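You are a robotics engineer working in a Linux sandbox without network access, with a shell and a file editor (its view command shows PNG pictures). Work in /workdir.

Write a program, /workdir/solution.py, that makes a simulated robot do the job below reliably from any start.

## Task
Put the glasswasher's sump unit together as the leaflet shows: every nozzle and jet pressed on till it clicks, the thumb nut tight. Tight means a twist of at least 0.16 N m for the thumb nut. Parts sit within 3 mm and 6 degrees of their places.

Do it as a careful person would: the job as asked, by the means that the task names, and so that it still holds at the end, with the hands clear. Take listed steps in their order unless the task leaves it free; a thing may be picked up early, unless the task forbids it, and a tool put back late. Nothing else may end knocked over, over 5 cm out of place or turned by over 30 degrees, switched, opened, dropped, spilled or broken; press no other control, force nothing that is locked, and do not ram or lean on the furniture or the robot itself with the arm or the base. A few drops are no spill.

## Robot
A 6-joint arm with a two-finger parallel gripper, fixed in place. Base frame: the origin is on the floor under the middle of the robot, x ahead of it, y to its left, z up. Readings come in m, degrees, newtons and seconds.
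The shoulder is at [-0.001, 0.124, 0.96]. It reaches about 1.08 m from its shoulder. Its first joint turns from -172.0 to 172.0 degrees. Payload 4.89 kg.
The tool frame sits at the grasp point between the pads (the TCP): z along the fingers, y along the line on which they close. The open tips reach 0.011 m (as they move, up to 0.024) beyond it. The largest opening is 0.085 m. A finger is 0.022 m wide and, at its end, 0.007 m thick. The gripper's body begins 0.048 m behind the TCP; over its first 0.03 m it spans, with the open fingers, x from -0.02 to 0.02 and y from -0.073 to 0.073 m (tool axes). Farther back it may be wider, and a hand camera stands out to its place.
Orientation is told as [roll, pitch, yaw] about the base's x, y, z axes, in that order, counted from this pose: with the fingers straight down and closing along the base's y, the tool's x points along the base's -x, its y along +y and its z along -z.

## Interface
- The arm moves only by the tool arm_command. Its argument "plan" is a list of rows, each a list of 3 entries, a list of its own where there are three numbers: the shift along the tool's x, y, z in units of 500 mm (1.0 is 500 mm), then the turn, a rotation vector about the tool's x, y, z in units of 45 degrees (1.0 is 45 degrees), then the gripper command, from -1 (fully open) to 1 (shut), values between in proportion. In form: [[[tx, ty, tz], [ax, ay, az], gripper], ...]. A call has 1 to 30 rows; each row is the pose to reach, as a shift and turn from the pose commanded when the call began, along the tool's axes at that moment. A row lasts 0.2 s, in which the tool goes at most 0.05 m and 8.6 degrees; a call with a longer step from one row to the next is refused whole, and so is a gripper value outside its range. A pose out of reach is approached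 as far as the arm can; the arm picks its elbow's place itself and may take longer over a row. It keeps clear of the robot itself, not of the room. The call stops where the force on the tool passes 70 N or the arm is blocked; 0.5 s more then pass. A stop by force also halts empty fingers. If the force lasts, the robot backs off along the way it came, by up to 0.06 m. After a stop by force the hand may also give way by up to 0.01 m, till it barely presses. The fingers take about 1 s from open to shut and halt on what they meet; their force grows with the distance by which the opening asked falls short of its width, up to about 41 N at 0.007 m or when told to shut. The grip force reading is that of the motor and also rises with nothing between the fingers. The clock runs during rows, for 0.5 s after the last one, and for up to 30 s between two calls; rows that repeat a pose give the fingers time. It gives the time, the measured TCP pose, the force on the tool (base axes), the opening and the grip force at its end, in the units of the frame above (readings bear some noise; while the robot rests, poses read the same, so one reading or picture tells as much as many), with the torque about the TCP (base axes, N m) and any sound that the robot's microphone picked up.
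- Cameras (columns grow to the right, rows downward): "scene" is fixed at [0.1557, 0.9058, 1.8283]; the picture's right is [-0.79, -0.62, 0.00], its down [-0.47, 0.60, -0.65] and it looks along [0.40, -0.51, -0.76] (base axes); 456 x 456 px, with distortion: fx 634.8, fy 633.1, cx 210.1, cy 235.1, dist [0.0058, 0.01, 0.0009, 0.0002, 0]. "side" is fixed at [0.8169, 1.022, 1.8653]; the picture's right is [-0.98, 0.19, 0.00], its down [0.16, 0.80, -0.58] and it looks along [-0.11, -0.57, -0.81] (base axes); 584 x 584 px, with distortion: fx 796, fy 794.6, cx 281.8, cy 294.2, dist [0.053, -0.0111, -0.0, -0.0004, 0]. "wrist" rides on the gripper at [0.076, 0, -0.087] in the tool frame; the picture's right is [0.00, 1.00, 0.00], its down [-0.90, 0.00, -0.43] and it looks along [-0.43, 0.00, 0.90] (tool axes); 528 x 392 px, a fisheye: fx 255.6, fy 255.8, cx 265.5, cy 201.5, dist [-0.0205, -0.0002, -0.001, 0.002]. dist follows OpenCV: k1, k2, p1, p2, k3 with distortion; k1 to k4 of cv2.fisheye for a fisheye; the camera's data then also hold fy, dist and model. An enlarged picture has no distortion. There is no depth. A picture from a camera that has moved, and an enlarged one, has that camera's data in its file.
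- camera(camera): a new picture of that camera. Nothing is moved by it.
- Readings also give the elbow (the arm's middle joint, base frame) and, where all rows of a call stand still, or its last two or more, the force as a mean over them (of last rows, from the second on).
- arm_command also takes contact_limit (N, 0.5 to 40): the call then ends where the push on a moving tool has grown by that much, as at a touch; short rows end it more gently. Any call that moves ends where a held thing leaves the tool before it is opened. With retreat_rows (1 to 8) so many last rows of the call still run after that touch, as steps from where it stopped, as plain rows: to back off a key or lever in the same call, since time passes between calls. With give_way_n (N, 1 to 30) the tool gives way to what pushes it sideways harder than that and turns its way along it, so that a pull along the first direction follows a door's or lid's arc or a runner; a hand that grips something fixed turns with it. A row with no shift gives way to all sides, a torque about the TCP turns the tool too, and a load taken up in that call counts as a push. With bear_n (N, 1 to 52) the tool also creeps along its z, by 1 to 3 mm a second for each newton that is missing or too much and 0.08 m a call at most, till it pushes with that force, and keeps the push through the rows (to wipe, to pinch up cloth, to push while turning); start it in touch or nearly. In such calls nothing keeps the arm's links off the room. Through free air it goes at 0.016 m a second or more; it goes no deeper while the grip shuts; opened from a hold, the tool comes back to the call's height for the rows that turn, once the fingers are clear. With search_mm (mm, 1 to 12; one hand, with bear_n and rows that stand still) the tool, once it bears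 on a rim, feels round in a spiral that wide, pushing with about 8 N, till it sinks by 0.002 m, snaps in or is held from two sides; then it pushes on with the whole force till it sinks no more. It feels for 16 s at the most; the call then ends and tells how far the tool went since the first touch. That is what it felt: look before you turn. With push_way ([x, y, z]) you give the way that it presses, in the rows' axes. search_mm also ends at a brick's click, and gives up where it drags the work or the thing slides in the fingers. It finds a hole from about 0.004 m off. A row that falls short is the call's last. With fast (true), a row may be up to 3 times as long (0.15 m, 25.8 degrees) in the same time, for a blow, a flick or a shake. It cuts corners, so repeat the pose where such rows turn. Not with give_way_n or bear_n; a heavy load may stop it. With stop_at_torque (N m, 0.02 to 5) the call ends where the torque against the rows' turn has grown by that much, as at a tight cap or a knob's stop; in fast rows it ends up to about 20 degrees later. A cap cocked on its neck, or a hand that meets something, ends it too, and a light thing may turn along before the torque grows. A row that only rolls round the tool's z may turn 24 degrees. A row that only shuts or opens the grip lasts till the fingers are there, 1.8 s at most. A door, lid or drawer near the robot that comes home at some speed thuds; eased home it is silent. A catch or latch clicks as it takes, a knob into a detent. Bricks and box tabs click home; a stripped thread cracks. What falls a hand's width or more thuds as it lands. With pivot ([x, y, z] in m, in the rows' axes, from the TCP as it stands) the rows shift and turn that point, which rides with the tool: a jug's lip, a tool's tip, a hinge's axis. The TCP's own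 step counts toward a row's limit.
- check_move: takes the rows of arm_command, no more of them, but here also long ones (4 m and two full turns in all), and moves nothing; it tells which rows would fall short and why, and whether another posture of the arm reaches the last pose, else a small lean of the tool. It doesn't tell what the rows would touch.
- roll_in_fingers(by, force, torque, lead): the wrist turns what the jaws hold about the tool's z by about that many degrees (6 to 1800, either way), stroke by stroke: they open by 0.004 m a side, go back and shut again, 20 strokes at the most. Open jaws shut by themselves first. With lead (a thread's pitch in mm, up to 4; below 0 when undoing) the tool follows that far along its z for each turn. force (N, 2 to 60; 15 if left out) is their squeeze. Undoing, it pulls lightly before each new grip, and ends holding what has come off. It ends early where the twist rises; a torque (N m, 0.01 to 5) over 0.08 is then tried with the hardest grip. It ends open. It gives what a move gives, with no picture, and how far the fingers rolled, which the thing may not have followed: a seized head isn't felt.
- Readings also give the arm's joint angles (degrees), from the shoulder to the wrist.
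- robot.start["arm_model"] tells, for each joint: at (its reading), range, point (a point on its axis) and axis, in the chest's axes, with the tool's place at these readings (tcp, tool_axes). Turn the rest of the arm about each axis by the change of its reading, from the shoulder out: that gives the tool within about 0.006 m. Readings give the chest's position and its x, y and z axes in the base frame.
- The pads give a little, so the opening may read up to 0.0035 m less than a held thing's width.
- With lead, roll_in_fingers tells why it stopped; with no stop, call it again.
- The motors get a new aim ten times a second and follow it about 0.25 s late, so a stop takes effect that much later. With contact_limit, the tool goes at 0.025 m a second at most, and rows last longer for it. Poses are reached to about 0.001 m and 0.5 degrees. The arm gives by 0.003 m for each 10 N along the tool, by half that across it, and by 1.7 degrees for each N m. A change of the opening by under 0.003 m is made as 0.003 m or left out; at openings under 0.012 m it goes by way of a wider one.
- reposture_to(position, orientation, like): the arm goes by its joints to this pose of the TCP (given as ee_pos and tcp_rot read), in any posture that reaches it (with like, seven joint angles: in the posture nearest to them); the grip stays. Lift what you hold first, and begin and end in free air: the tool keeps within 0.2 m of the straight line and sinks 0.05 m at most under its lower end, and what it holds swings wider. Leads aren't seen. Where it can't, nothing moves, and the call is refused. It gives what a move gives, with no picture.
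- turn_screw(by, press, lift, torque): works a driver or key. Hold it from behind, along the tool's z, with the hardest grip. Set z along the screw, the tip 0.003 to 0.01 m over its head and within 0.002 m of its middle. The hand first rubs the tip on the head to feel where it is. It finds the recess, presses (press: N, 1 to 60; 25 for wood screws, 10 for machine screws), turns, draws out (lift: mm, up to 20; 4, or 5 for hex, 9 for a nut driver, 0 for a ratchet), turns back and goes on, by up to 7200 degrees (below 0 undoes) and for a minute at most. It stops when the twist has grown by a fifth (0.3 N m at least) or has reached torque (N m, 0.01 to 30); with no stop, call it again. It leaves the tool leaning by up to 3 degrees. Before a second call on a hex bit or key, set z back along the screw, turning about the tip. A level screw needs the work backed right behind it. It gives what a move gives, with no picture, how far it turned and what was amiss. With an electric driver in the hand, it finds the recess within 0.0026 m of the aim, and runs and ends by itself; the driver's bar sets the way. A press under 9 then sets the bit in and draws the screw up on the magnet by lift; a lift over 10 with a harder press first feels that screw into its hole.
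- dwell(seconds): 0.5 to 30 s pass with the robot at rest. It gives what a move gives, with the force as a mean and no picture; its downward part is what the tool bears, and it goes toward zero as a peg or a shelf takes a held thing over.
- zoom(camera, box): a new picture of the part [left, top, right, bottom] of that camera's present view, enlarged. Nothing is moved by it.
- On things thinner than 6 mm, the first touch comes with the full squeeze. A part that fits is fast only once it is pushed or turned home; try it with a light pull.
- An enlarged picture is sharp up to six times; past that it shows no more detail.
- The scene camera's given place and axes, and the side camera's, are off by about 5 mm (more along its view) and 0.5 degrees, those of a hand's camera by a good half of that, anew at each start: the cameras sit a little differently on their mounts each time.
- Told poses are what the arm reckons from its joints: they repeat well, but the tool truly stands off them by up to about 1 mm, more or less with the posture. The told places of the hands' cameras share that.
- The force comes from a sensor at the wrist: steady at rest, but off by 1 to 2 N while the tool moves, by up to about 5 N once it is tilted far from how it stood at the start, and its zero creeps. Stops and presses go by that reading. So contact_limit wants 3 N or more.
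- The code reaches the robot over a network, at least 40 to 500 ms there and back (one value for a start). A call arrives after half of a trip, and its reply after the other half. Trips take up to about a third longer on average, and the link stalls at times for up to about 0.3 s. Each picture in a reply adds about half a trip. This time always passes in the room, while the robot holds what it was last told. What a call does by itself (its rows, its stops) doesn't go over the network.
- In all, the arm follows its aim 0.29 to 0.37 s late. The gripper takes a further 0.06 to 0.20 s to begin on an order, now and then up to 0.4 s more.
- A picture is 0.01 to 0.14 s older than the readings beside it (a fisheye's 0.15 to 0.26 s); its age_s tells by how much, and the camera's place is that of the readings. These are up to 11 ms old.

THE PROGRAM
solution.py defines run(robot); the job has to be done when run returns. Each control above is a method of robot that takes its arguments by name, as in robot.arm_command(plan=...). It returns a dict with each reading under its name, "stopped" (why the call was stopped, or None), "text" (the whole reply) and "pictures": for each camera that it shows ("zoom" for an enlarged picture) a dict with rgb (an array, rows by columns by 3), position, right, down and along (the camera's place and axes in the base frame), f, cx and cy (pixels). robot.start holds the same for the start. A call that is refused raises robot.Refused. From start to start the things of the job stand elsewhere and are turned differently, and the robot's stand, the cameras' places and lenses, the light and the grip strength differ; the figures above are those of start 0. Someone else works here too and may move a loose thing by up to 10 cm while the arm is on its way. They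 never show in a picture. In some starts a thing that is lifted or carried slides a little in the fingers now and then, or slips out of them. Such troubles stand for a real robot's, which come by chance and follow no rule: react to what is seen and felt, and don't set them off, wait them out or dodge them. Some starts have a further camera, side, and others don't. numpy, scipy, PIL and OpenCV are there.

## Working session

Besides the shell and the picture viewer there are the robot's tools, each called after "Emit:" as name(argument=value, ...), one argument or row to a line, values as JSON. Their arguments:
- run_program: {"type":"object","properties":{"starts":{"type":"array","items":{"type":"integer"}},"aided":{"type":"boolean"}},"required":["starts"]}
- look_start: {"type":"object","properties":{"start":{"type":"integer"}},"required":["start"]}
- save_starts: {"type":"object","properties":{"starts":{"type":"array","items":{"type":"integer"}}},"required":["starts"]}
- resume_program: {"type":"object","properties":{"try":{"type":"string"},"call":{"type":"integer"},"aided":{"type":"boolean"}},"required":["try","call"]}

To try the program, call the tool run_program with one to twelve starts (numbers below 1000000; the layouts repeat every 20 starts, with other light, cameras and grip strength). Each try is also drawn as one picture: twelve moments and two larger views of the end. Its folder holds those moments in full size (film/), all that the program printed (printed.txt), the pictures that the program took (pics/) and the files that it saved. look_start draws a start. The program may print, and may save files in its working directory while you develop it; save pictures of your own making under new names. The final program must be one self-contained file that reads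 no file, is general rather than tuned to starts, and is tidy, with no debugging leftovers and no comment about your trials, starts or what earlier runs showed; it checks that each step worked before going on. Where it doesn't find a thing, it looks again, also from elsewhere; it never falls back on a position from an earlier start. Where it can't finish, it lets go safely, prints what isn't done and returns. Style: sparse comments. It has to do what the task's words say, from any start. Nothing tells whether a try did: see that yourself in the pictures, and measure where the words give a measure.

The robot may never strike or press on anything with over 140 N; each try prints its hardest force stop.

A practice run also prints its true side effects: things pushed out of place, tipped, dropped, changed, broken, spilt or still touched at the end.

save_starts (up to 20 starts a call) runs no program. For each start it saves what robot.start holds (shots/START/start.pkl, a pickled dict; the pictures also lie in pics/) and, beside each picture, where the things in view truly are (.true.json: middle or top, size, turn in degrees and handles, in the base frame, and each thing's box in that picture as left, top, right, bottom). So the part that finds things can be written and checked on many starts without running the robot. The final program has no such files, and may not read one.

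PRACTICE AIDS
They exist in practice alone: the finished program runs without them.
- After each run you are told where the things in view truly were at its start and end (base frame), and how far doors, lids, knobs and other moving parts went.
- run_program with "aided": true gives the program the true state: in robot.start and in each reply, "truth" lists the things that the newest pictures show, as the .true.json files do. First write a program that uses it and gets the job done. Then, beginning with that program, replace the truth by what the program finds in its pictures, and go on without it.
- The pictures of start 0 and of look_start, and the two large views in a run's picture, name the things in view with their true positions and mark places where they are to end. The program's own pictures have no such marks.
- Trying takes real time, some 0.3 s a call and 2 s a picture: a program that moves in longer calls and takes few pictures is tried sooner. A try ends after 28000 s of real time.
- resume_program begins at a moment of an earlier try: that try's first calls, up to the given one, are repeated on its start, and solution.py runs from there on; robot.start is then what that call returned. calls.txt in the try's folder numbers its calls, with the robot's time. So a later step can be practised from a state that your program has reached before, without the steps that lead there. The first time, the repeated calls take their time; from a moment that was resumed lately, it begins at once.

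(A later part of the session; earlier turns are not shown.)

```bash
cd /workdir && cat src/c_view.py src/d_fit.py
```

```text
class View:
    """A picture with its camera; mount corrects the told place and axes of the hand camera."""

    def __init__(self, picture, mount=np.zeros(6)):
        self.picture = picture
        self.rgb = np.ascontiguousarray(picture["rgb"])
        self.smooth = cv2.GaussianBlur(self.rgb.astype(np.float32), (0, 0), 1.0)
        self.focal = np.array([picture["f"], picture.get("fy", picture["f"])])
        self.middle = np.array([picture["cx"], picture["cy"]])
        self.told = Rotation.from_matrix([picture[k] for k in ("right", "down", "along")]).as_matrix()
        self.remount(mount)

    def remount(self, mount):
        self.axes = turn(mount[3:]) @ self.told
        self.eye = np.asarray(self.picture["position"]) + mount[:3] @ self.told

    def project(self, points):
        v = (points - self.eye) @ self.axes.T
        k = self.picture.get("dist")
        if self.picture.get("model") == "fisheye":
            t = np.arctan2(np.linalg.norm(v[..., :2], axis=-1), v[..., 2])[..., None]
            xy = unit(v[..., :2]) * t * np.polyval([*k[::-1], 1], t * t)
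        else:
            xy = v[..., :2] / np.maximum(v[..., 2:], 1e-3)
            if k is not None:
                xy = xy * np.polyval([k[1], k[0], 1], np.minimum((xy * xy).sum(-1, keepdims=True), 1))
        return self.middle + self.focal * xy

    def ray(self, pixel):
        return np.append((pixel - self.middle) / self.focal, 1) @ self.axes

    def at_height(self, ray, z):
        return self.eye + ray * (z - self.eye[2]) / ray[2]

    def shows(self, pixels, margin=2):
        return ((pixels >= margin) & (pixels < np.array(self.rgb.shape[1::-1]) - 1 - margin)).all(-1)

    def colours(self, points):
        return sample(self.smooth, self.project(points))


def sample(image, pixels):
    where = np.asarray(pixels, np.float32)
    values = cv2.remap(image, where if where.ndim == 3 else where[None], None, cv2.INTER_LINEAR,
                       borderMode=cv2.BORDER_REPLICATE)
    return values if where.ndim == 3 else values[0]


def grid(centre, axes, half_x, half_y, step):
    x, y = np.meshgrid(np.arange(-half_x, half_x, step), np.arange(-half_y, half_y, step), indexing="ij")
    return centre + x[..., None] * axes[:, 0] + y[..., None] * axes[:, 1]


def hsv(rgb):
    """Hue in degrees, saturation from 0 to 1, and brightness."""
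    rgb = np.asarray(rgb, np.float32)
    return np.moveaxis(cv2.cvtColor(rgb.reshape(-1, 1, 3), cv2.COLOR_RGB2HSV).reshape(rgb.shape), -1, 0)


def is_green(rgb):
    hue, saturation, value = hsv(rgb)
    return (hue > 95) & (hue < 175) & (saturation > 0.2) & (value > 25)


def outline(view, shape, pose, margin=2):
    """The shape's visible edges: their points in the room, their pixels and their normals in the picture."""
    parts = [lathe.edges((view.eye - pose.at) @ pose.axes) for lathe in shape]
    points = pose.point(np.vstack([p for p, _ in parts]))
    pixels = view.project(points)
    along = unit(view.project(points + 1e-5 * np.vstack([t for _, t in parts]) @ pose.axes.T) - pixels)
    shown = view.shows(pixels, margin)
    return points[shown], pixels[shown], np.c_[along[:, 1], -along[:, 0]][shown]


def edge_field(image):
    """The direction of the edge at each pixel, as a doubled angle, weighted from 0 to 1 by its contrast."""
    image = np.log(image + 15)
    gx, gy = (cv2.Sobel(image, cv2.CV_32F, *order) / 8 for order in ((1, 0), (0, 1)))
    field = np.dstack([(gx * gx - gy * gy).sum(2), 2 * (gx * gy).sum(2)])
    size = np.sqrt(np.linalg.norm(field, axis=2, keepdims=True)) + 1e-6
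    return field / (size * (size + 0.04))


def slide(view, shape, pose, search):
    """The pose at the same height, within search, whose outline best matches the picture."""
    points, pixels, normals = outline(view, shape, pose)
    if len(points) < 20:
        return pose
    middle = points.mean(0)
    span = int(np.clip(search * view.focal[0] / ((middle - view.eye) @ view.axes[2]), 2, 160))
    field = edge_field(view.smooth)
    field = cv2.GaussianBlur(field, (0, 0), 0.8) - 0.7 * cv2.GaussianBlur(field, (0, 0), 5)
    field = np.pad(field, ((span, span + 1), (span, span + 1), (0, 0)))
    score = np.zeros((2 * span + 1, 2 * span + 1), np.float32)
    for (u, v), (nx, ny) in zip(np.round(pixels).astype(int), normals):
        score += field[v:v + 2 * span + 1, u:u + 2 * span + 1] @ np.float32([nx * nx - ny * ny, 2 * nx * ny])
    shift = np.array(np.unravel_index(score.argmax(), score.shape))[::-1] - span
    return Pose(pose.at + view.at_height(view.ray(view.project(middle) + shift), middle[2]) - middle, pose.axes)


def nearest_edges(view, pixels, normals, reach):
    """How far along each normal the picture has an edge, and how clear it is, from 0 to 1."""
    steps = np.arange(-reach - 1, reach + 1.1, 0.5)
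    line = pixels[:, None] + steps[:, None] * normals[:, None]
    sideways = (normals[:, ::-1] * [1, -1])[:, None]
    profile = np.mean([sample(view.smooth, line + s * sideways) for s in (-1.5, 0, 1.5)], 0)
    slope = np.linalg.norm(profile[:, 2:] - profile[:, :-2], axis=2)
    before, here, after, steps = slope[:, :-2], slope[:, 1:-1], slope[:, 2:], steps[2:-2]
    peaks = here * (here >= before) * (here > after)
    best = np.arange(len(pixels)), np.argmax(np.sqrt(peaks) * np.exp(-0.5 * (steps / reach) ** 2), 1)
    fine = (before - after)[best] / np.minimum((before - 2 * here + after)[best], -1e-6)
    return steps[best[1]] + 0.25 * np.clip(fine, -1, 1), np.clip((peaks[best] - 1.5) / 3, 0, 1)


def fit(view, shape, pose, search=0.006, rise=0.0, sway=0.0, spin=0.0):
    """Refines a pose on a picture's edges; rise (m), sway and spin (degrees) say how unsure the rest of it is."""
    if search:
        pose = slide(view, shape, pose, search)
    doubt = np.maximum([0.01, 0.01, rise, *np.radians([sway, sway, spin])], 1e-7)
    moved = np.zeros(6)
    for reach in (5, 4, 3, 2, 2, 2):
        points, pixels, normals = outline(view, shape, pose, reach + 2)
        if len(points) < 20:
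            return Pose(pose.at, pose.axes)
        offsets, clear = nearest_edges(view, pixels, normals, reach)
        pivot = pose.point(UP * ((points.mean(0) - pose.at) @ pose.axes[:, 2]))
        nudges = [*np.eye(3), *(np.cross(axis, points - pivot) for axis in np.eye(3))]
        slopes = np.stack([((view.project(points + 1e-6 * n) - pixels) * normals).sum(1) for n in nudges], 1) * 1e6
        step = np.zeros(6)
        for _ in range(5):
            weights = 0.2 * clear / (1 + ((offsets - slopes @ step) / (0.3 * reach)) ** 2) ** 2
            step = np.linalg.solve(slopes.T * weights @ slopes + np.diag(doubt ** -2),
                                   slopes.T * weights @ offsets - moved / doubt ** 2)
        moved += step
        quality = np.mean(clear * (np.abs(offsets - slopes @ step) < 1.2))
        pose = Pose(pivot + step[:3] + turn(step[3:]) @ (pose.at - pivot), turn(step[3:]) @ pose.axes, quality)
    return pose


def dark_discs(view):
    """The middle and the radius, in pixels, of each dark round patch."""
    grey = view.smooth.max(2)
    dark = (grey < 0.38 * cv2.morphologyEx(grey, cv2.MORPH_CLOSE, np.ones((121, 121)))).astype(np.uint8)
    dark = cv2.morphologyEx(dark, cv2.MORPH_OPEN, cv2.getStructuringElement(cv2.MORPH_ELLIPSE, (11, 11)))
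    for contour in cv2.findContours(dark, cv2.RETR_EXTERNAL, cv2.CHAIN_APPROX_NONE)[0]:
        middle, radius = cv2.minEnclosingCircle(contour)
        if cv2.contourArea(contour) > 0.65 * np.pi * radius ** 2:
            yield np.array(middle), radius


def find_plate(view):
    """The plate, from the two drain holes whose distance gives its height."""
    best = None
    discs = list(dark_discs(view))
    for large, large_radius in discs:
        for small, small_radius in discs:
            if 1.3 < large_radius / small_radius < 2.4 and 6 < apart(large, small) / large_radius < 11:
                a, b = (view.at_height(view.ray(pixel), view.eye[2] - 1) - view.eye for pixel in (large, small))
                axes = level(heading(a - b) - 90)
                hole = view.eye + a * apart(FILTER_SEAT, PIPE_SEAT) / apart(a, b)
                pose = fit(view, PLATE, Pose(hole - axes @ FILTER_SEAT - UP * SOCKET_FLOOR, axes), 0, 0.01, 0, 2)
                if pose.quality > (best.quality if best else 0.4):
                    best = pose
    return best


def solve_mount(views, plate):
    """The hand camera's error of place and axes, the plate, and the misfit, from views of the spindle."""
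    mount, tip = np.zeros(6), plate.point(UP * SHAFT_END)
    for search in (0.01, 0.002):
        sights = []
        for view in views:
            view.remount(mount)
            seen = fit(view, SPINDLE, Pose(tip - UP * SHAFT_END, plate.axes), search, rise=search / 5)
            if seen.quality > 0.35:
                sights.append((view, view.project(seen.point(UP * SHAFT_END))))
        if len(sights) < len(views) - 2:
            return mount, plate, np.inf

        def misfit(x):
            errors = [x[:3] / 0.003, x[3:6] / 0.006]
            for view, pixel in sights:
                view.remount(x[:6])
                errors.append(np.cross(unit(view.ray(pixel)), x[6:] - view.eye) / (0.15 * MM))
            return np.concatenate(errors)

        result = least_squares(misfit, np.r_[mount, tip], loss="soft_l1", f_scale=2, x_scale=MM)
        mount, tip = result.x[:6], result.x[6:]
    return mount, Pose(tip - UP * SHAFT_END, plate.axes), 0.15 * MM * np.sqrt(np.mean(result.fun[6:] ** 2))
```

```bash
cd /workdir && cat src/e_room.py src/e_spot.py src/f_arm.py
```

```text
def find_workplace(views):
    """Roughly where the middle between the two green trays is; x points away from the robot."""
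    masks = [cv2.morphologyEx(is_green(v.smooth).astype(np.float32), cv2.MORPH_OPEN, np.ones((3, 3))) for v in views]
    best, places, green = 0, None, None
    for z in np.arange(0.5, 0.95, 0.005):
        points = grid(np.array([0.55, 0, z]), np.eye(3), 0.65, 1.1, 0.01)
        pixels = [view.project(points) for view in views]
        votes = sum((sample(m, p) > 0.5) & v.shows(p) for v, m, p in zip(views, masks, pixels))
        agreement = (votes > 1).sum() / ((votes > 0).sum() + 100)
        if agreement > best:
            best, places, green = agreement, points, votes > 0
    if best < 0.15:
        return None
    labels, count = ndimage.label(ndimage.binary_closing(green))
    trays = sorted((places[labels == k + 1] for k in range(count)), key=len)[-2:]
    if len(trays) < 2 or len(trays[0]) < 200:
        return None
    a, b = (tray.mean(0) for tray in trays)
    middle = (a + b) / 2
    return Pose(middle, level(heading(middle) + wrap(heading(a - b) + 90 - heading(middle), 180)))




@dataclass(eq=False)
class Block:
    """An obstacle: a prism on a rounded rectangle, or only a wall of that thickness along its outline."""
    pose: Pose
    half: tuple
    height: float
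    rounding: float = 0.0
    wall: float = 0.0

    def outside(self, points):
        beyond = np.abs((points - self.pose.at) @ self.pose.axes[:, :2]) - self.half + self.rounding
        return np.linalg.norm(np.maximum(beyond, 0), axis=-1) + np.minimum(beyond.max(-1), 0) - self.rounding

    def distance(self, points):
        aside = self.outside(points)
        if self.wall:
            aside = np.abs(aside + self.wall / 2) - self.wall / 2
        above = (points - self.pose.at) @ self.pose.axes[:, 2] - self.height
        return np.hypot(np.maximum(aside, 0), np.maximum(above, 0)) + np.minimum(np.maximum(aside, above), 0)


def blend(views, points, feature):
    """The mean of a feature of the colours at those points, over the views that show them."""
    pixels = [view.project(points) for view in views]
    shown = [view.shows(p, 12) for view, p in zip(views, pixels)]
    total = sum(feature(sample(view.smooth, p)) * mask for view, p, mask in zip(views, pixels, shown))
    return total / np.maximum(sum(shown), 1)


def find_trays(views, place):
    points = grid(place.point(UP * 0.008), place.axes, 0.3, 0.6, 0.002)
    green = ndimage.binary_opening(blend(views, points, is_green) > 0.5)
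    labels, count = ndimage.label(ndimage.binary_closing(green, iterations=2))
    trays = []
    for patch in (points[labels == k + 1] for k in range(count)):
        if len(patch) > 5000:
            middle, size, yaw = cv2.minAreaRect(np.float32(patch[:, :2]))
            pose = Pose(np.array([*middle, place.at[2]]), level(yaw))
            trays.append(Block(pose, np.divide(size, 2) - 0.0015, TRAY_RIM, 0.017, 0.004))
    return trays


def find_walls(views, place):
    """Walls beside the trays, known by the long dark seam where they meet the table."""
    def seam(colours):
        value = ndimage.uniform_filter1d(np.log(colours.max(2) + 10), 9, axis=0)
        depth = np.minimum(np.roll(value, 5, 1), np.roll(value, -5, 1)) - value
        return np.clip(depth / 0.2, 0, 1) * (np.roll(hsv(colours)[1], 8, 1) < 0.3)

    walls = []
    for side in (-1, 1):
        axes = place.axes * [side, side, 1]
        points = grid(place.point([0, side * 0.57, 0]), axes, 0.19, 0.15, 0.002)
        marks = blend(views, points, seam)
        lines = []
        for yaw in np.arange(-8, 8, 0.25):
            out = (points - place.at) @ (level(yaw) @ axes[:, 1])
            votes, bins = np.histogram(out, np.arange(0.44, 0.7, 0.002), weights=marks / len(marks))
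            lines.append((votes.max(), bins[votes.argmax()], yaw))
        votes, out, yaw = max(lines)
        if votes > 0.5:
            walls.append(Block(Pose(place.at, level(yaw) @ axes, votes).shifted([0, out + 1, 0]), (3, 1), 3))
    return walls


def find_leaflet(views, place):
    """The leaflet, a bright sheet that leans back behind the plate, with all that is under it."""
    edge = np.linspace(-1, 1, 24)[:, None] * [0, LEAFLET_HALF[1], 0]
    flank = np.linspace(0.01, 0.15, 8)[:, None] * [1, 0, 0]
    border = np.vstack([edge, edge[0] + flank, edge[-1] + flank])
    inward = np.repeat([[1, 0, 0], [0, 1, 0], [0, -1, 0]], [24, 8, 8], 0)
    feet = grid(place.point([0.27, -0.02, 0]), place.axes, 0.11, 0.13, 0.005).reshape(-1, 1, 3)
    greys = [np.log(cv2.GaussianBlur(view.smooth.min(2), (0, 0), 2) + 10) for view in views]
    best = Pose(place.at, place.axes, -np.inf)
    for yaw in np.arange(-16, 17, 2):
        axes = level(yaw) @ place.axes @ turn([0, -np.radians(LEAFLET_SLOPE), 0])
        total, count = 0, 0
        for view, grey in zip(views, greys):
            inner, outer = (view.project(feet + (border + k * inward) @ axes.T) for k in (0.005, -0.008))
            shown = view.shows(inner) & view.shows(outer)
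            total += np.clip((sample(grey, inner) - sample(grey, outer)) / 0.25, -1, 1) * shown
            count += shown
        score = (total / np.maximum(count, 1)).mean(1)
        if score.max() > best.quality:
            best = Pose(feet[score.argmax(), 0], axes, score.max())
    return [Block(best.shifted([LEAFLET_HALF[0], 0, 0]), LEAFLET_HALF, 0.005)] if best.quality > 0.4 else []


class Room:
    """What stands on and around the table."""

    def __init__(self, views, place, plate):
        self.table, self.plate = plate.at[2], plate
        self.trays = find_trays(views, place)
        self.fences = find_walls(views, place) + find_leaflet(views, place)

    def slab(self):
        return Block(self.plate, PLATE_HALF, PLATE_TOP, 0.015)

    def floor(self, at, kind):
        """The height at which a loose part stands there; the rings lie on rails."""
        if self.slab().outside(at) < 0:
            return self.table + PLATE_TOP
        if any(tray.outside(at) < 0 for tray in self.trays):
            return self.table + (RAIL_TOP if kind is RING else TRAY_FLOOR)
        return self.table

    def is_open(self, at):
        taken = [self.plate.point(seat) for seat in (FILTER_SEAT, PIPE_SEAT, np.zeros(3))]
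        return all(apart(at, place) > 0.028 for place in taken) and all(f.distance(at) > 0 for f in self.fences)


class TopView:
    """The part of a picture within radius of a point, as seen from straight above with pixels of 1 mm."""

    def __init__(self, view, around, radius):
        self.view = view
        self.points = grid(around + UP * 0.02, np.eye(3), radius + 0.03, radius + 0.03, MM)
        pixels = view.project(self.points)
        flat, shown = sample(view.smooth, pixels), view.shows(pixels)
        self.inside = shown & (np.linalg.norm((self.points - around)[..., :2], axis=2) < radius)
        self.field = edge_field(flat)
        hue, saturation, value = hsv(flat)
        shade = value / (cv2.medianBlur(value.astype(np.uint8), 91) + 1.0)
        plain = saturation < np.where(is_green(flat), 0.24, 0.3)
        lines = np.ones((1, 7)), np.ones((7, 1)), np.eye(5), np.eye(5)[::-1]
        dots = value < 0.9 * np.min([cv2.morphologyEx(value, cv2.MORPH_CLOSE, np.uint8(line)) for line in lines], 0)
        yellow = (np.abs(hue - 47) < 15) & (saturation > 0.42)
        paints = {"pitch": shade < 0.27,
                  "black": (shade > 0.27) & (shade < 0.68) & (saturation * value < 18),
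                  "white": plain & (shade > 1.15),
                  "grey": plain & (shade > 0.7),
                  "dotted": plain & ndimage.binary_dilation(dots, iterations=5),
                  "blue": (np.abs(hue - 215) < 22) & (saturation > 0.4),
                  "yellow": yellow,
                  "brass": ndimage.binary_dilation(yellow, iterations=4, mask=value > 235),
                  "red": (np.abs(wrap(hue - 2)) < 14) & (saturation > 0.38)}
        self.paints = {colour: np.float32(mask & shown) for colour, mask in paints.items()}

    def faces(self, kind):
        """Rays to where the picture has a round face of the kind's size and colour, each with its score."""
        inner, outer, height = kind.face
        if self.paints[kind.colour].sum() < outer ** 2 - inner ** 2:
            return []
        depth = self.view.eye[2] - self.points[0, 0, 2]
        y, x = np.mgrid[-32:33, -32:33] * (depth + 0.017 - height * MM) / depth
        r, angle = np.hypot(x, y), np.arctan2(y, x)
        face = np.float32((r >= inner) & (r < outer - 0.5))
        rims = sum(np.exp(-0.5 * (r - rim) ** 2) for rim in (inner, outer) if rim)
        roundness = sum(cv2.filter2D(self.field[..., k], -1, np.float32(rims * wave(2 * angle) / rims.sum()))
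                        for k, wave in enumerate((np.cos, np.sin)))
        painted = cv2.filter2D(self.paints[kind.colour], -1, face / face.sum())
        score = (roundness + 0.3 * painted) * (painted > 0.5) * self.inside
        peaks = (score > 0.33) & (score == cv2.dilate(score, np.ones((int(3 * outer),) * 2)))
        best = np.argsort(-score[peaks])[:kind.count + 3]
        return zip(self.points[peaks][best] - self.view.eye, score[peaks][best])


def bar_axes(view, kind, at):
    """Which way an arm with its hub at that place points, or None where no bar leaves the hub."""
    angles = np.radians(np.arange(0, 180, 0.5))[:, None, None]
    along = np.concatenate([np.cos(angles), np.sin(angles), 0 * angles], 2)
    spine = at + UP * (kind.height - 0.006) + along * np.outer([-1, 1], np.arange(0.028, 0.12, 0.004)).reshape(-1, 1)
    left, right, inner_left, inner_right = (np.log(view.colours(spine + np.cross(UP, along) * kind.radius * k) + 15)
                                            for k in (0.8, -0.8, 0.25, -0.25))
    contrast = np.minimum(np.linalg.norm(inner_left - left, axis=2), np.linalg.norm(inner_right - right, axis=2))
    contrast -= np.linalg.norm(inner_left - inner_right, axis=2)
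    score = np.mean(np.clip(contrast / 0.2, 0, 1) * view.shows(view.project(spine)), 1)
    score = ndimage.gaussian_filter1d(score, 2, mode="wrap")
    return level(score.argmax() / 2) if score.max() > 0.3 else None


@dataclass(eq=False)
class Part:
    kind: Kind
    pose: Pose
    score: float = 0.0

    def top(self):
        return self.pose.point(UP * self.kind.height)

    def blocks(self):
        radius, height = self.kind.radius, self.kind.height
        hub = Block(self.pose, (radius, radius), height, radius)
        if not self.kind.pegs:
            return [hub]
        return [hub, Block(self.pose, (self.kind.pegs[-1] * MM + 0.02, 0.6 * radius), height - 0.006)]


def strongest(parts, position):
    """Of the parts that claim the same position, the ones that are seen best."""
    kept = []
    for part in sorted(parts, key=lambda part: -part.score):
        if all(apart(position(part), position(other)) > 0.7 * (part.kind.radius + other.kind.radius) for other in kept):
            kept.append(part)
    return kept


def spot(view, room, around, radius):
    """The loose parts that stand upright within radius of a point on the table."""
    top, found = TopView(view, around, radius), []
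    for kind in KINDS:
        rise = UP * kind.face[2] * MM
        for ray, score in top.faces(kind):
            floor = room.floor(view.at_height(ray, room.table + rise[2] + TRAY_FLOOR / 2), kind)
            at = view.at_height(ray, floor + rise[2]) - rise
            axes = bar_axes(view, kind, at) if kind.pegs else np.eye(3)
            rim = grid(at + rise, np.eye(3), kind.radius, kind.radius, 1.99 * kind.radius)
            if axes is not None and room.is_open(at) and view.shows(view.project(rim)).all():
                pose = fit(view, kind.shape, Pose(at, axes), 0.004, spin=2 if kind.pegs else 0)
                if pose.quality > 0.55:
                    found.append(Part(kind, pose, pose.quality + score + 0.4 * bool(kind.pegs)))
    return strongest(found, lambda part: view.at_height(part.top() - view.eye, room.table))
WIDEST = 0.085
PALM = 0.048
HOUSING = 0.048
STIFFNESS = 10 / 0.003
DRIFT = 0.1
CALIBRATION = [(90, 0, 0.03, 0.17), (90, 0, 0, 0.035), (90, 0, 0.076, 0.035), (0, 0, 0.076, 0.035), (0, -22, 0.02, 0.04),
               (0, 20, 0.02, 0.04), (0, 0, 0, 0.035), (-90, 0, 0, 0.035), (-90, 0, 0.076, 0.035), (-90, 0, 0.03, 0.17)]


def tip_reach(opening):
    """How far the fingertips stand beyond the TCP; they swing on links."""
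    return np.sqrt(0.0571 ** 2 - (opening / 2 - 0.0053) ** 2) - 0.0326


def hand_points(opening):
    """Points on the hull of fingers, gripper and camera, in tool axes."""
    tip, y = tip_reach(opening), opening / 2
    half = [(x, y + out, tip - back) for x in (-0.011, 0, 0.011)
            for out, back in ((0, 0), (0.007, 0), (0.013, 0.006), (0.014, 0.02), (0.016, 0.035))]
    half += [(x, out, z) for x in (-0.018, 0.018) for out, z in (
        (y + 0.032, tip - 0.044), ((y + 0.105) / 2, -0.05), (0.073, -0.08), (0.02, -PALM))]
    half += [(x, 0.016, z) for x in (-0.054, 0.07, 0.099) for z in (-0.083, -0.118)]
    half += [(0.04 * np.cos(a), 0.04 * np.sin(a), z) for a in np.linspace(0, np.pi, 5) for z in (-0.1, -0.18)]
    return np.vstack([half, np.multiply(half, [1, -1, 1])])


class Arm:
    """Moves the hand to poses in the base frame and takes pictures with its camera."""

    def __init__(self, robot):
        self.robot = robot
        self.reading = robot.start
        self.aim = self.pose()
        self.opening, self.clicks = WIDEST, 0
        self.mount = np.zeros(6)
        self.lens = View(robot.start["pictures"]["wrist"])
        self.lens.eye = (self.lens.eye - self.aim.at) @ self.aim.axes
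        self.lens.axes = self.lens.axes @ self.aim.axes
        model = robot.start["arm_model"]
        points, across = np.array([*model["point"], model["tcp"]]), np.array(model["axis"][1])
        self.base = points[0] + robot.start["chest position"]
        self.offset, self.wrist_offset = (points[6] - points[0]) @ across, (points[5] - points[4]) @ across
        self.upper_arm, self.forearm = (np.linalg.norm(np.cross(points[i + 1] - points[i], across)) for i in (2, 3))
        self.wrist_length, self.hand_length = (abs((points[7] - points[5]) @ model["axis"][i]) for i in (5, 6))

    def pose(self):
        rotation = Rotation.from_euler("xyz", self.reading["tcp_rot"], degrees=True)
        return Pose(np.array(self.reading["ee_pos"]), rotation.as_matrix() @ hand_axes(0))

    def force(self):
        return np.array(self.reading["contact_force"])

    def width(self):
        return self.reading["gripper_width"]

    def twist(self, pose):
        """The hand's yaw, counted from the direction in which the arm reaches out."""
        out = pose.at - self.base
        swing = heading(out) - np.degrees(np.arcsin(min(self.offset / np.hypot(*out[:2]), 1)))
        return wrap(heading(pose.axes[:, 1]) - 90 - swing)

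    def joints(self, pose):
        """The middles of the wrist's three housings, or None where the pose is out of reach."""
        wrist = pose.point([0, 0, -self.hand_length])
        out = wrist - self.base
        if np.hypot(*out[:2]) < 2 * self.offset or abs(self.twist(pose)) > 160:
            return None
        across = level(heading(out) - np.degrees(np.arcsin(self.offset / np.hypot(*out[:2]))))[:, 1]
        second = wrist - self.wrist_length * unit(np.cross(pose.axes[:, 2], across))
        stretch = np.linalg.norm(np.cross(second - self.base, across)) / (self.upper_arm + self.forearm)
        if not 0.2 < stretch < 0.988:
            return None
        return np.array([wrist, second + 0.02 * across, second - (self.wrist_offset + 0.04) * across])

    def call(self, control, **arguments):
        self.reading = control(**arguments)
        self.clicks += any(sound in str(self.reading.get("heard")) for sound in ("snap", "click"))

    def command(self, poses, **limits):
        """Runs through the poses, one to a row; tells whether it got to the last."""
        grip = float(np.clip(1 - 2 * self.opening / WIDEST, -1, 1))
        for first in range(0, len(poses), 30):
            rows = poses[first:first + 30]
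            plan = [[((p.at - self.aim.at) @ self.aim.axes / 0.5).tolist(),
                     (Rotation.from_matrix(self.aim.axes.T @ p.axes).as_rotvec(degrees=True) / 45).tolist(), grip]
                    for p in rows]
            self.call(self.robot.arm_command, plan=plan, **limits)
            self.aim, now = rows[-1], self.pose()
            give = 0.007 + 2 * np.linalg.norm(self.force()) / STIFFNESS
            if self.reading["stopped"] or np.linalg.norm(now.at - self.aim.at) > give:
                self.aim = now
                return False
        return True

    def rows(self, stops, step):
        poses = [self.aim]
        for stop in stops:
            start = poses[-1]
            rotation = Rotation.from_matrix(stop.axes @ start.axes.T).as_rotvec()
            length = max(np.linalg.norm(stop.at - start.at) / step, np.degrees(np.linalg.norm(rotation)) / 8)
            count = int(length + 0.999)
            poses += [Pose(start.at + (stop.at - start.at) * k / count, turn(rotation * k / count) @ start.axes)
                      for k in range(1, count + 1)]
        return poses[1:] or [stops[-1]]

    def move(self, *stops, step=0.04, rest=1, **limits):
        return self.command(self.rows(stops, step) + [stops[-1]] * rest, **limits)

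    def settle(self, pose):
        """Moves the free hand there, and corrects the aim, as the robot never tells its commanded pose."""
        for _ in range(4):
            if not self.move(pose, step=0.008):
                raise Retry("the hand was held up")
            now = self.pose()
            error, skew = now.at - pose.at, Rotation.from_matrix(now.axes @ pose.axes.T).as_rotvec()
            self.aim = Pose(pose.at + 0.5 * error, turn(0.5 * skew) @ pose.axes)
            if np.hypot(*error[:2]) < 0.0007 and np.degrees(np.linalg.norm(skew)) < 0.6:
                break

    def lower(self, pose, limit=4, step=0.002):
        """Goes down to the pose, or till the push has grown by limit; tells how far above it the hand is."""
        if not self.move(pose.at_height(self.aim.at[2]), pose, step=step, contact_limit=limit):
            if "row's line" in self.reading["text"]:
                self.aim = pose.at_height(self.aim.at[2])
        return self.pose().at[2] - pose.at[2]

    def jaws(self, opening):
        self.opening = float(np.clip(opening, 0, WIDEST))
        self.command([self.aim])

    def screw(self, torque):
        """Turns the nut between the fingers on for a while; tells whether its twist rose to the torque."""
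        self.call(self.robot.roll_in_fingers, by=1800, force=20, torque=torque, lead=THREAD_PITCH / MM)
        self.aim, self.opening = self.pose(), self.width()
        return "rose to the torque" in self.reading["text"]

    def wait(self, seconds=0.5):
        self.call(self.robot.dwell, seconds=seconds)

    def picture(self):
        return View(self.robot.camera(camera="wrist")["pictures"]["wrist"], self.mount)

    def look(self, point, radius):
        """An enlarged picture of the ball with that radius around the point."""
        now = self.pose()
        point = (point - now.at) @ now.axes
        size = np.array(self.lens.rgb.shape[1::-1])
        angle = np.arctan(radius / np.linalg.norm(point - self.lens.eye))
        half = int(np.clip(self.lens.focal[0] * angle, size[0] / 12, size[1] / 2))
        middle = np.clip(self.lens.project(point), half, size - half).astype(int)
        box = [*(middle - half).tolist(), *(middle + half).tolist()]
        return View(self.robot.zoom(camera="wrist", box=box)["pictures"]["zoom"], self.mount)

    def with_eye_at(self, eye, axes):
        return Pose(eye - axes @ self.lens.eye, axes)
```

```bash
cd /workdir && sed -n 1,270p src/g_job.py
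```

```text
# From the best to the worst: the hand's lean, how far off the fingers' middle a part is taken, and whether by its top.
STANCES = [(0, 0, False), (0, 0.003, False), (0, -0.003, False), (0, 0.006, False), (0, -0.006, False), (0, 0, True),
           (10, 0.003, False), (18, 0.005, False), (25, 0.006, False), (32, 0.006, False)]


class Job:
    def __init__(self, robot):
        self.robot, self.arm = robot, Arm(robot)
        self.place = self.room = self.held = self.last_seen = None
        self.loose, self.fitted = [], {}

    # Getting about

    def blocks(self, but=None):
        plate, parts = self.room.plate, [*self.loose, *self.fitted.values()]
        posts = [(FILTER_SEAT, 0.03, SOCKET_RIM), (PIPE_SEAT, 0.021, SOCKET_RIM),
                 (np.zeros(3), 0.018, SHOULDER), (np.zeros(3), 0.008, SHAFT_END), (np.zeros(3), 0.005, SPINDLE_TOP)]
        return ([Block(plate.shifted(at), (r, r), height, r) for at, r, height in posts]
                + [self.room.slab()] + self.room.trays + self.room.fences
                + [block for part in parts if part is not but for block in part.blocks()])

    def clearance(self, poses, opening, blocks, load=np.zeros((0, 3))):
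        """The least room that hand, wrist and load have at these poses; more is asked far from the fingertips."""
        joints = [self.arm.joints(pose) for pose in poses]
        if any(housings is None for housings in joints):
            return -1.0
        hull = np.vstack([hand_points(opening), load])
        margins = np.r_[np.clip(-0.12 * hull[:, 2], 0, 0.012), [HOUSING + 0.015] * 3]
        points = np.array([np.vstack([pose.point(hull), housings]) for pose, housings in zip(poses, joints)])
        return min((block.distance(points) - margins).min() for block in blocks)

    def load(self):
        if not self.held:
            return np.zeros((0, 3))
        hull = [grid(block.pose.point(UP * z), block.pose.axes, *np.add(block.half, 1e-4), min(block.half))
                for block in self.held.blocks() for z in (0, block.height)]
        return np.vstack([points.reshape(-1, 3) for points in hull])

    def in_reach(self, pose):
        """The pose, drawn level towards the robot as far as the arm needs."""
        inward = unit((self.arm.base - pose.at) * [1, 1, 0])
        drawn = (Pose(pose.at + inward * pull, pose.axes) for pull in np.arange(0, 0.3, 0.01))
        return next((nearer for nearer in drawn if self.arm.joints(nearer) is not None), pose)

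    def routes(self, goal):
        """Ways up, across and down to the goal, the low and straight ones first."""
        arm, start = self.arm, self.arm.aim
        swing = heading(goal.at - arm.base) - heading(start.at - arm.base) + arm.twist(goal) - arm.twist(start)
        swing += wrap(heading(goal.axes[:, 1]) - heading(start.axes[:, 1]) - swing)
        for z in np.arange(0, 0.26, 0.03) + max(start.at[2], goal.at[2]):
            first, last = (self.in_reach(end.at_height(z)) for end in (start, goal))
            rise, fall = (self.in_reach(end.raised(min(z - end.at[2], 0.04))) for end in (start, goal))
            halfway = level(swing / 2) @ start.axes
            yield [rise, first, Pose((first.at + last.at) / 2, halfway), last, fall, goal]
            for middle in (last.at, first.at, np.append(self.place.point([-0.1, -0.1, 0])[:2], z)):
                yield [rise, first, *(Pose(middle, axes) for axes in (start.axes, halfway, goal.axes)), last, fall, goal]

    def travel(self, goal):
        arm, blocks, load = self.arm, self.blocks() if self.room else [], self.load()
        if not blocks:
            top = arm.aim.raised(max(0, goal.at[2] - arm.aim.at[2]))
            return self.go(top, goal)
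        wanted = min(0.02, self.clearance([arm.aim, goal], arm.opening, blocks, load) - 0.001)
        for route in self.routes(goal):
            if self.clearance(arm.rows(route, 0.015), arm.opening, blocks, load) > wanted:
                return self.go(*route)
        raise Retry("no free way")

    def go(self, *route, **options):
        if not self.arm.move(*route, **options):
            raise Retry("the hand was held up on its way")

    # Looking

    def vantage(self, point, height):
        """Takes the camera above a point on the table."""
        axes = hand_axes(heading(self.place.axes[:, 0]))
        eyes = (point + (self.place.at - point) * k + UP * height for k in np.arange(0, 1, 0.05))
        poses = (self.in_reach(self.arm.with_eye_at(eye, axes)) for eye in eyes)
        self.travel(next(pose for pose in poses
                         if not self.room or self.clearance([pose], WIDEST, self.blocks()) > 0.02))

    def calibrate(self, plate):
        """Corrects the hand camera's mounting from views of the spindle; gives the plate, or None if it moved."""
        arm, tip, views = self.arm, plate.point(UP * SPINDLE_TOP), []
        for yaw, lean, ahead, height in CALIBRATION:
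            axes = hand_axes(heading(self.place.axes[:, 0]) + yaw, lean)
            pose = Pose(tip - axes @ [ahead, 0, height], axes)
            if arm.joints(pose) is not None:
                self.go(pose, rest=2)
                views.append(arm.look(tip - UP * 0.012, 0.02))
                if fit(views[-1], SPINDLE, plate, 0.012, rise=0.003).quality < 0.25:
                    return None
        mount, plate, misfit = solve_mount(views, plate)
        note("misfit", misfit, len(views))
        if misfit < 0.0004:
            arm.mount = mount
            return plate
        return None

    def find_room(self):
        arm = self.arm
        self.place = find_workplace([View(self.robot.start["pictures"][name]) for name in ("scene", "wrist")])
        for y in (0, 0, 0.06, -0.06, 0):
            self.vantage(self.place.point([-0.08, y, 0]), 0.42)
            plate = find_plate(arm.look(self.place.point([-0.03, y, 0]), 0.2))
            plate = plate and self.calibrate(plate)
            if plate:
                break
        else:
            raise Failed("the sump plate wasn't found")
        self.place.at[2] = plate.at[2]
        tiles = []
        for y in (-0.28, 0, 0.28):
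            self.vantage(self.place.point([-0.06, y, 0]), 0.44)
            middles = [self.place.point([x, 1.25 * y, 0]) for x in (-0.07, 0.17)]
            tiles += [(arm.look(middle, 0.21), middle) for middle in middles]
        self.room = Room([view for view, _ in tiles], self.place, plate)
        self.loose = strongest([part for view, middle in tiles for part in spot(view, self.room, middle, 0.28)],
                               lambda part: part.pose.at)

    def scan(self, middle, height, radius):
        """Looks at a patch of the table and takes stock of the loose parts on it."""
        self.arm.opening = WIDEST
        self.vantage(middle, height)
        found = spot(self.arm.look(middle, radius), self.room, middle, 1.3 * radius)
        note("scan", [(p.kind.name, p.pose.at.round(3).tolist()) for p in found])
        self.loose = found + [part for part in self.loose if apart(part.pose.at, middle) > 0.6 * radius
                              and all(apart(part.pose.at, new.pose.at) > 0.012 for new in found)]

    def search(self, kind):
        """Looks for a part around where it was last, then all over the table."""
        last = np.append((self.place.at if self.last_seen is None else self.last_seen)[:2], self.room.table)
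        patches = [self.place.point([x, y, 0]) for x in (-0.12, 0.15) for y in np.linspace(-0.42, 0.36, 4)]
        for middle in [last] + sorted(patches, key=lambda patch: apart(patch, last)):
            self.scan(middle, 0.36, 0.18)
            if any(part.kind is kind for part in self.loose):
                return
        raise Failed(f"no {kind.name} is to be seen")

    def find_unit(self):
        """Measures anew where the plate is and how the arms on it are turned."""
        room, sockets = self.room, ((FILTER_SEAT, FILTER_SOCKET), (PIPE_SEAT, PIPE_SOCKET))
        for x, y, search in ((-0.04, 0, 0.015), (-0.04, 0, 0.12), (-0.08, 0.07, 0.12), (0.02, -0.07, 0.12)):
            self.vantage(room.plate.point([x, y, 0]), 0.42)
            view, ends = self.arm.look(room.plate.point([0, 0, 0.08]), 0.16 + search / 2), []
            for seat, socket_shape in sockets:
                tops = [(part.kind.shape, part.pose, np.zeros(3)) for part in self.fitted.values()
                        if apart(part.pose.at, room.plate.point(seat)) < 0.01]
                shape, pose, offset = tops[-1] if tops else (socket_shape, room.plate, seat)
                ends.append(fit(view, shape, slide(view, shape, pose, search), 0.012).shifted(offset))
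            note("unit", ends[0].quality, ends[1].quality, apart(ends[0].at, ends[1].at))
            span = apart(ends[0].at, ends[1].at) - apart(FILTER_SEAT, PIPE_SEAT)
            if abs(span) < 0.003 and min(end.quality for end in ends) > 0.4:
                break
        else:
            raise Failed("the sump plate wasn't found again")
        axes = level(heading(ends[0].at - ends[1].at) - 90)
        middle = (ends[0].at + ends[1].at - axes @ (FILTER_SEAT + PIPE_SEAT)) / 2
        plate = Pose(middle, axes).at_height(room.table)
        note("plate", plate, room.plate)
        if max(apart(plate.point(seat), room.plate.point(seat)) for seat, _ in sockets) > 0.0025:
            for part in self.fitted.values():
                part.pose = plate @ room.plate.inverse() @ part.pose
            room.plate = plate
        for part in self.fitted.values():
            if part.kind.pegs:
                self.find_swing(view, part)
        return view

    def find_swing(self, view, rotor):
        """Measures how an arm is turned on the spindle."""
        shape = [seat.kind.shape[0].moved(seat.offset) if seat in self.fitted else seat.guide[0]
                 for seat in LEAFLET if seat.carrier is rotor.kind]
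        best = Pose(rotor.pose.at, rotor.pose.axes, 0.35)
        for yaw in sorted(np.arange(-60, 61, 2), key=abs):
            seen = fit(view, shape, rotor.pose.swung(rotor.pose.at, yaw), 0.002, spin=3)
            best = max(best, seen, key=lambda pose: pose.quality)
            if best.quality > 0.6 and abs(yaw) > 4:
                break
        note("swing", best, rotor.pose)
        self.swing(rotor.kind, wrap(heading(best.axes[:, 0]) - heading(rotor.pose.axes[:, 0])))

    def swing(self, kind, yaw):
        """Notes that an arm has turned on the spindle, with all that is on it."""
        for seat, part in self.fitted.items():
            if kind in (seat.kind, seat.carrier):
                part.pose = part.pose.swung(self.room.plate.at, yaw)

    # Taking

    def grasp(self, part):
        """The pose and the opening that take the part with the most room and the least lean."""
        kind, arm = part.kind, self.arm
        blocks = [block for block in self.blocks(part) if block.height > 0.06 or block.distance(part.top()) < 0.3]
        yaws = heading(part.pose.axes[:, 0]) + np.array([0, 180]) if kind.pegs else np.arange(0, 360, 10)
        if kind is RING:
            yaws = heading(self.place.axes[:, 0]) + np.array([-10, 0, 10, 170, 180, 190])
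        options = []
        for lean, inset, by_top in STANCES[:1] if kind.pegs else STANCES:
            hold_at = kind.height - 0.005 if by_top else kind.hold_at
            tips = part.pose.at + UP * (hold_at + (0.011 - inset) * np.sin(np.radians(lean)))
            for yaw in yaws:
                axes = hand_axes(yaw, lean)
                pose = Pose(tips - axes @ [inset, 0, tip_reach(kind.width)], axes)
                shut = self.clearance([pose], kind.width, blocks)
                for gap in (0.007, 0.003) if shut > 0 else ():
                    opening = kind.width + 2 * gap
                    free = min(shut, self.clearance([pose.raised(z) for z in (0, 0.02, 0.06)], opening, blocks))
                    merit = min(free, 0.004) + 0.03 * min(free, 0.04) + 0.2 * (gap - abs(inset))
                    merit -= 6e-5 * lean + 0.0015 * by_top + 6e-6 * abs(arm.twist(pose))
                    options.append((merit, free, pose, opening))
            _, free, pose, opening = max(options, key=lambda option: option[0], default=(0, 0, None, None))
            if free > 0.003:
                break
        if free <= 0:
            raise Retry(f"there is no room to take the {kind.name}")
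        note("grasp", round(tilt(-pose.axes)), ((pose.inverse() @ part.pose).at * 1000).round().tolist(), free)
        return pose, opening

    def pick(self, part):
        kind, arm = part.kind, self.arm
        self.last_seen = part.pose.at
        try:
            pose, opening = self.grasp(part)
            arm.opening, above = opening, kind.height - kind.hold_at
            self.travel(pose.raised(above + 0.03))
        finally:
            self.loose.remove(part)
        seen = fit(arm.look(part.top(), 0.09 if kind.pegs else 0.035), kind.shape, part.pose, 0.008, rise=0.0005,
                   spin=2 if kind.pegs else 0)
        note("seen", seen, part.pose)
        if seen.quality < 0.38 or apart(seen.at, part.pose.at) > 0.006:
            raise Retry(f"the {kind.name} isn't where it was")
        seen.at[2] = part.pose.at[2]
        pose = seen @ part.pose.inverse() @ pose
        arm.settle(pose.raised(above + 0.006))
        if arm.lower(pose, step=0.004) > 0.002:
            raise Retry("the fingers met something")
        arm.jaws(0)
        if abs(arm.width() - kind.width) > 0.0015:
            arm.jaws(opening)
            raise Retry(f"the fingers didn't get the {kind.name}")
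        self.held = Part(kind, arm.pose().inverse() @ seen)
        self.held.pose.at[1] = 0
        self.go(arm.aim.raised(0.04), step=0.015, rest=0)
        self.check_grip()

    def check_grip(self):
        if self.arm.width() < 0.003:
            kind, self.held = self.held.kind, None
            raise Retry(f"the {kind.name} slipped out")
        self.last_seen = self.arm.aim.at

    def check_held(self):
        """Measures how the part sits in the fingers."""
        self.check_grip()
        kind, arm = self.held.kind, self.arm
        guess = arm.pose() @ self.held.pose
        view = arm.look(guess.point(UP * kind.height / 2), 0.09 if kind.pegs else kind.radius + 0.012)
        seen = fit(view, kind.shape, guess, 0.005, rise=0.003, sway=5, spin=3 if kind.pegs else 0)
        note("held", arm.pose().inverse() @ seen, self.held.pose)
        if seen.quality > 0.3:
            self.held.pose = arm.pose().inverse() @ seen

    def held_square(self):
        """Whether the part sits straight and deep enough in the fingers to be pressed on."""
        pose, kind = self.held.pose, self.held.kind
```

```bash
cd /workdir && sed -n 270,520p src/g_job.py
```

```text
        pose, kind = self.held.pose, self.held.kind
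        return tilt(-pose.axes) < 6 and abs(pose.at[0]) < 0.0045 and pose.at[2] - tip_reach(kind.width) < kind.hold_at + 0.003

    def set_down(self):
        """Stands the held part on the freest spot of a tray nearby."""
        arm, kind, blocks = self.arm, self.held.kind, self.blocks()
        spots = np.vstack([grid(tray.pose.point(UP * TRAY_FLOOR), tray.pose.axes, *tray.half, 0.01).reshape(-1, 3)
                           for tray in self.room.trays])
        free = np.min([block.distance(spots) * (0.25 if block in self.room.fences else 1) for block in blocks], 0)
        at = spots[np.argmax(np.minimum(free, 0.06) - 0.05 * np.linalg.norm(spots - arm.aim.at, axis=1))]
        homes = [Pose(at, level(yaw)) @ self.held.pose.inverse() for yaw in range(0, 360, 10)]
        home = homes[self.roomiest([[pose, pose.raised(0.05)] for pose in homes], kind.width + 0.014)]
        self.travel(home.raised(0.025))
        stand = home @ self.held.pose
        self.check_held()
        home = stand @ self.held.pose.inverse()
        self.go(home.raised(0.008), step=0.01, rest=0)
        arm.lower(home.raised(-0.002), 3, 0.0015)
        arm.jaws(kind.width + 0.014)
        self.held = None
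        self.loose.append(Part(kind, stand))
        self.go(arm.aim.raised(kind.height + 0.02), step=0.015, rest=0)
        return self.loose[-1]

    def take(self, kind):
        note("----", kind.name)
        if not any(part.kind is kind for part in self.loose):
            self.search(kind)
        self.pick(min((part for part in self.loose if part.kind is kind),
                      key=lambda part: apart(part.pose.at, self.place.at)))

    # Fitting

    def carrier(self, seat):
        return next((part.pose for part in self.fitted.values() if part.kind is seat.carrier), self.room.plate)

    def target(self, seat):
        return self.carrier(seat) @ Pose(seat.offset, level(seat.yaw))

    def askew(self, kind):
        """By how many degrees an arm is turned out of the line that the leaflet shows."""
        seat = next(seat for seat in self.fitted if seat.kind is kind)
        return wrap(heading(self.fitted[seat].pose.axes[:, 0]) - heading(self.target(seat).axes[:, 0]), 180)

    def roomiest(self, choices, opening):
        """Of several lists of poses, the index of the one with room for the hand and little turning to do."""
        arm, blocks = self.arm, self.blocks()
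        sight = np.linspace(arm.lens.eye, [0.02, 0, 0], 12)
        efforts = [abs(arm.twist(poses[0])) + abs(arm.twist(poses[0]) - arm.twist(arm.aim)) for poses in choices]
        return int(np.argmax([min(self.clearance(poses, opening, blocks, sight), 0.012) - 1e-5 * effort
                              for poses, effort in zip(choices, efforts)]))

    def bring(self, seat):
        """Looks at the held part and at its seat; gives the part's pose when it is home."""
        arm, kind, carrier = self.arm, seat.kind, self.carrier(seat)
        in_line = heading(self.held.pose.axes[1]) - 90
        yaws = (0, 180) if kind.pegs else (-in_line, 180 - in_line) if seat.sag else range(0, 360, 10)
        targets = [self.target(seat) @ Pose(np.zeros(3), level(yaw)) for yaw in yaws]
        choices = []
        for target in targets:
            home = target @ self.held.pose.inverse()
            aside = level(heading(home.axes[:, 1]) - 90) @ [0.03, 0.035 * bool(kind.pegs), seat.mouth + 0.03]
            choices.append([home.raised(0.015), home.raised(0.1), Pose(home.at + aside, home.axes)])
        best = self.roomiest(choices, kind.width + 0.012)
        self.travel(choices[best][-1])
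        self.check_held()
        view = arm.look(targets[best].point(UP * seat.mouth), kind.radius + 0.014)
        seen = fit(view, seat.guide, carrier, 0.012, rise=0.0003)
        note("seat", seen, carrier)
        if seen.quality < 0.45:
            self.find_unit()
            raise Retry(f"the seat of the {kind.name} isn't where it was")
        target = Pose(seen.point(seat.offset), targets[best].axes).at_height(targets[best].at[2])
        if seat.sag:
            hub = self.room.plate.at
            self.swing(seat.carrier, wrap(heading(target.at - hub) - heading(targets[best].at - hub)))
        return target

    def tipped(self, seat, target):
        """A part's pose on its peg, leaning as the arm does under a push."""
        along, across, _ = self.carrier(seat).axes.T * np.radians(seat.sag)
        return Pose(target.at + 0.01 * along, turn(across) @ target.axes)

    def insert(self, seat, home):
        """Lowers the part over its guide; where it catches on the rim, it is tried a little to each side."""
        arm = self.arm
        self.go(home.raised(seat.mouth + 0.02), step=0.02, rest=0)
        arm.settle(home.raised(seat.mouth + 0.004))
        lowest = max(home.at[2], self.room.table + SPINDLE_TOP - PALM + 0.004) if seat.guide is SPINDLE else home.at[2]
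        for k in range(14):
            self.check_grip()
            aim = Pose(home.at + level(137.5 * k)[:, 0] * 0.00045 * np.sqrt(k), home.axes)
            left = arm.lower(aim.at_height(lowest - 0.0015), step=0.003 if seat.mouth > 0.03 else 0.0015) - 0.0015
            note("left", left)
            if left < seat.proud + 0.003:
                return self.check_grip()
            self.go(arm.aim.raised(0.003), rest=0)
        self.go(home.raised(seat.mouth + 0.015), step=0.01)
        raise Retry(f"the {seat.kind.name} didn't go on")

    def press(self, home):
        """Pushes down in steps, against the arm's drift, till it clicks or the part slides in the fingers."""
        arm, clicks = self.arm, self.arm.clicks
        way = UP + DRIFT * unit((home.at - arm.base) * [1, 1, 0])
        for _ in range(14):
            before = arm.force()[2]
            push = 0.5 * (arm.pose().at - home.at) * [1, 1, 0] + way * (0.007 if before < 10 else 0.003)
            if not arm.move(Pose(arm.aim.at - push, home.axes), step=0.004, rest=0) or arm.clicks > clicks:
                break
            if arm.force()[2] > HARDEST_PRESS or self.held and before > 12 and arm.force()[2] < before + 0.3:
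                break
        self.go(home.at_height(arm.pose().at[2]), step=0.008, rest=0)
        note("clicked", arm.clicks - clicks)
        return arm.clicks > clicks

    def ease_off(self, seat, hand):
        """Lets the tipped arm rise till it is level."""
        self.go(hand.at_height(self.arm.pose().at[2] + np.radians(seat.sag) * seat.offset[0]), step=0.003)

    def let_go(self, top):
        """Opens the fingers gently and lifts them over the given height."""
        arm, width = self.arm, self.arm.width()
        for gap in (0.004, 0.012):
            arm.jaws(width + gap)
        self.held = None
        self.go(arm.aim.at_height(top + 0.04), step=0.02, rest=0)

    def fingertips_on(self, kind, pose):
        """The hand's pose with its shut fingertips on top of a part."""
        yaw = heading(self.arm.aim.axes[:, 1]) - heading(pose.axes[:, 1])
        return pose @ Pose(UP * (kind.height + tip_reach(0)), hand_axes(yaw))

    def press_on(self, seat, target):
        """Presses a nozzle or jet home with the grip or, where that is too weak, with the fingertips."""
        arm, kind, grip = self.arm, seat.kind, self.held.pose.inverse()
        self.insert(seat, self.tipped(seat, target) @ grip)
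        if self.press(self.tipped(seat, target) @ grip):
            yaw = -self.askew(seat.carrier)
            self.ease_off(seat, target.swung(self.room.plate.at, yaw * (abs(yaw) < 8)) @ grip)
            self.swing(seat.carrier, yaw * (abs(yaw) < 8))
            return self.let_go(target.at[2] + kind.height)
        self.ease_off(seat, target @ grip)
        self.check_held()
        if tilt((arm.pose() @ self.held.pose).axes) > 12:
            raise Retry(f"the {kind.name} turned in the fingers")
        self.let_go(target.at[2] + seat.proud + kind.height)
        standing = target.raised(seat.proud / 2)
        seen = fit(arm.look(standing.point(UP * kind.height), 0.025), kind.shape, standing, 0.006, rise=0.002)
        note("standing", seen, standing)
        if seen.quality < 0.35:
            raise Retry(f"the {kind.name} fell off its peg")
        arm.jaws(0)
        home = self.fingertips_on(kind, self.tipped(seat, target))
        arm.settle(home.raised(seat.proud + 0.004))
        arm.lower(home)
        clicked = self.press(home)
        self.ease_off(seat, home)
        self.go(arm.aim.raised(0.02), step=0.005, rest=0)
        if not clicked:
            raise Failed(f"a {kind.name} doesn't click")

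    def screw_on(self, seat, target):
        arm = self.arm
        self.insert(seat, target @ self.held.pose.inverse())
        tight = any(arm.screw(NUT_TORQUE) for _ in range(5))
        self.let_go(target.at[2] + seat.proud + NUT.height)
        arm.jaws(0)
        proud = arm.lower(self.fingertips_on(NUT, target).raised(-0.003)) - 0.003
        note("nut proud", proud)
        self.go(arm.aim.raised(0.02), step=0.01, rest=0)
        if not tight or proud > 0.003:
            raise Failed("the thumb nut doesn't get tight")

    def put(self, seat):
        kind = seat.kind
        if seat.proud and not self.held_square():
            self.pick(self.set_down())
        target = self.bring(seat)
        if seat.sag:
            self.press_on(seat, target)
        elif kind is NUT:
            self.screw_on(seat, target)
        else:
            self.insert(seat, target @ self.held.pose.inverse())
            self.let_go(target.at[2] + max(kind.height, seat.mouth))
        part = self.fitted[seat] = Part(kind, self.target(seat))
        view = self.arm.look(part.top(), kind.radius + 0.015)
        note("done", fit(view, kind.shape[:1], part.pose, 0.004, rise=0.0003), part.pose)

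    def straighten(self, kind):
        """Turns an arm back into line by its outermost nozzle or jet."""
        arm, yaw = self.arm, -self.askew(kind)
        knob = [part for seat, part in self.fitted.items() if seat.carrier is kind][-1]
        opening = arm.opening = knob.kind.width + 0.014
        grips = [knob.pose @ Pose(UP * (0.004 + tip_reach(knob.kind.width)), hand_axes(way)) for way in (0, 180)]
        arcs = [[grip.swung(self.room.plate.at, part) for part in np.linspace(0, yaw, 3 + int(abs(yaw)))] for grip in grips]
        arc = arcs[self.roomiest(arcs, opening)]
        self.travel(arc[0].raised(0.03))
        if arm.lower(arc[0], 3) > 0.002:
            raise Retry("the fingers met something")
        arm.jaws(0)
        self.go(*arc)
        self.swing(kind, yaw)
        self.let_go(knob.top()[2])

    def recover(self):
        """Lifts the hand till it and its load are clear."""
        arm, blocks, load = self.arm, self.blocks(), self.load()
        poses = [self.in_reach(arm.aim.raised(z)) for z in np.arange(0.02, 0.15, 0.01)]
        arm.move(next((pose for pose in poses if self.clearance([pose], arm.opening, blocks, load) > 0.01), poses[1]),
                 step=0.01)

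    def assemble(self):
        self.find_room()
        for seat in LEAFLET:
            for _ in range(5):
                try:
                    if not self.held:
                        self.take(seat.kind)
                    self.put(seat)
                    break
                except Retry as trouble:
                    note("RETRY", trouble)
                    print("Trying again:", trouble)
                    self.recover()
            else:
                raise Failed(f"the {seat.kind.name} couldn't be fitted")
        for _ in range(3):
            view = self.find_unit()
            askew = [kind for kind in (RINSE_ARM, WASH_ARM) if abs(self.askew(kind)) > 0.9]
            note("askew", [round(self.askew(kind), 1) for kind in (RINSE_ARM, WASH_ARM)])
            if not askew:
                break
            for kind in askew:
                self.straighten(kind)
        for part in self.fitted.values():
            note("final " + part.kind.name, fit(view, part.kind.shape[:1], part.pose, 0.004), part.pose)


def run(robot):
    try:
        Job(robot).assemble()
    except Failed as failure:
        print("Not done:", failure)
```

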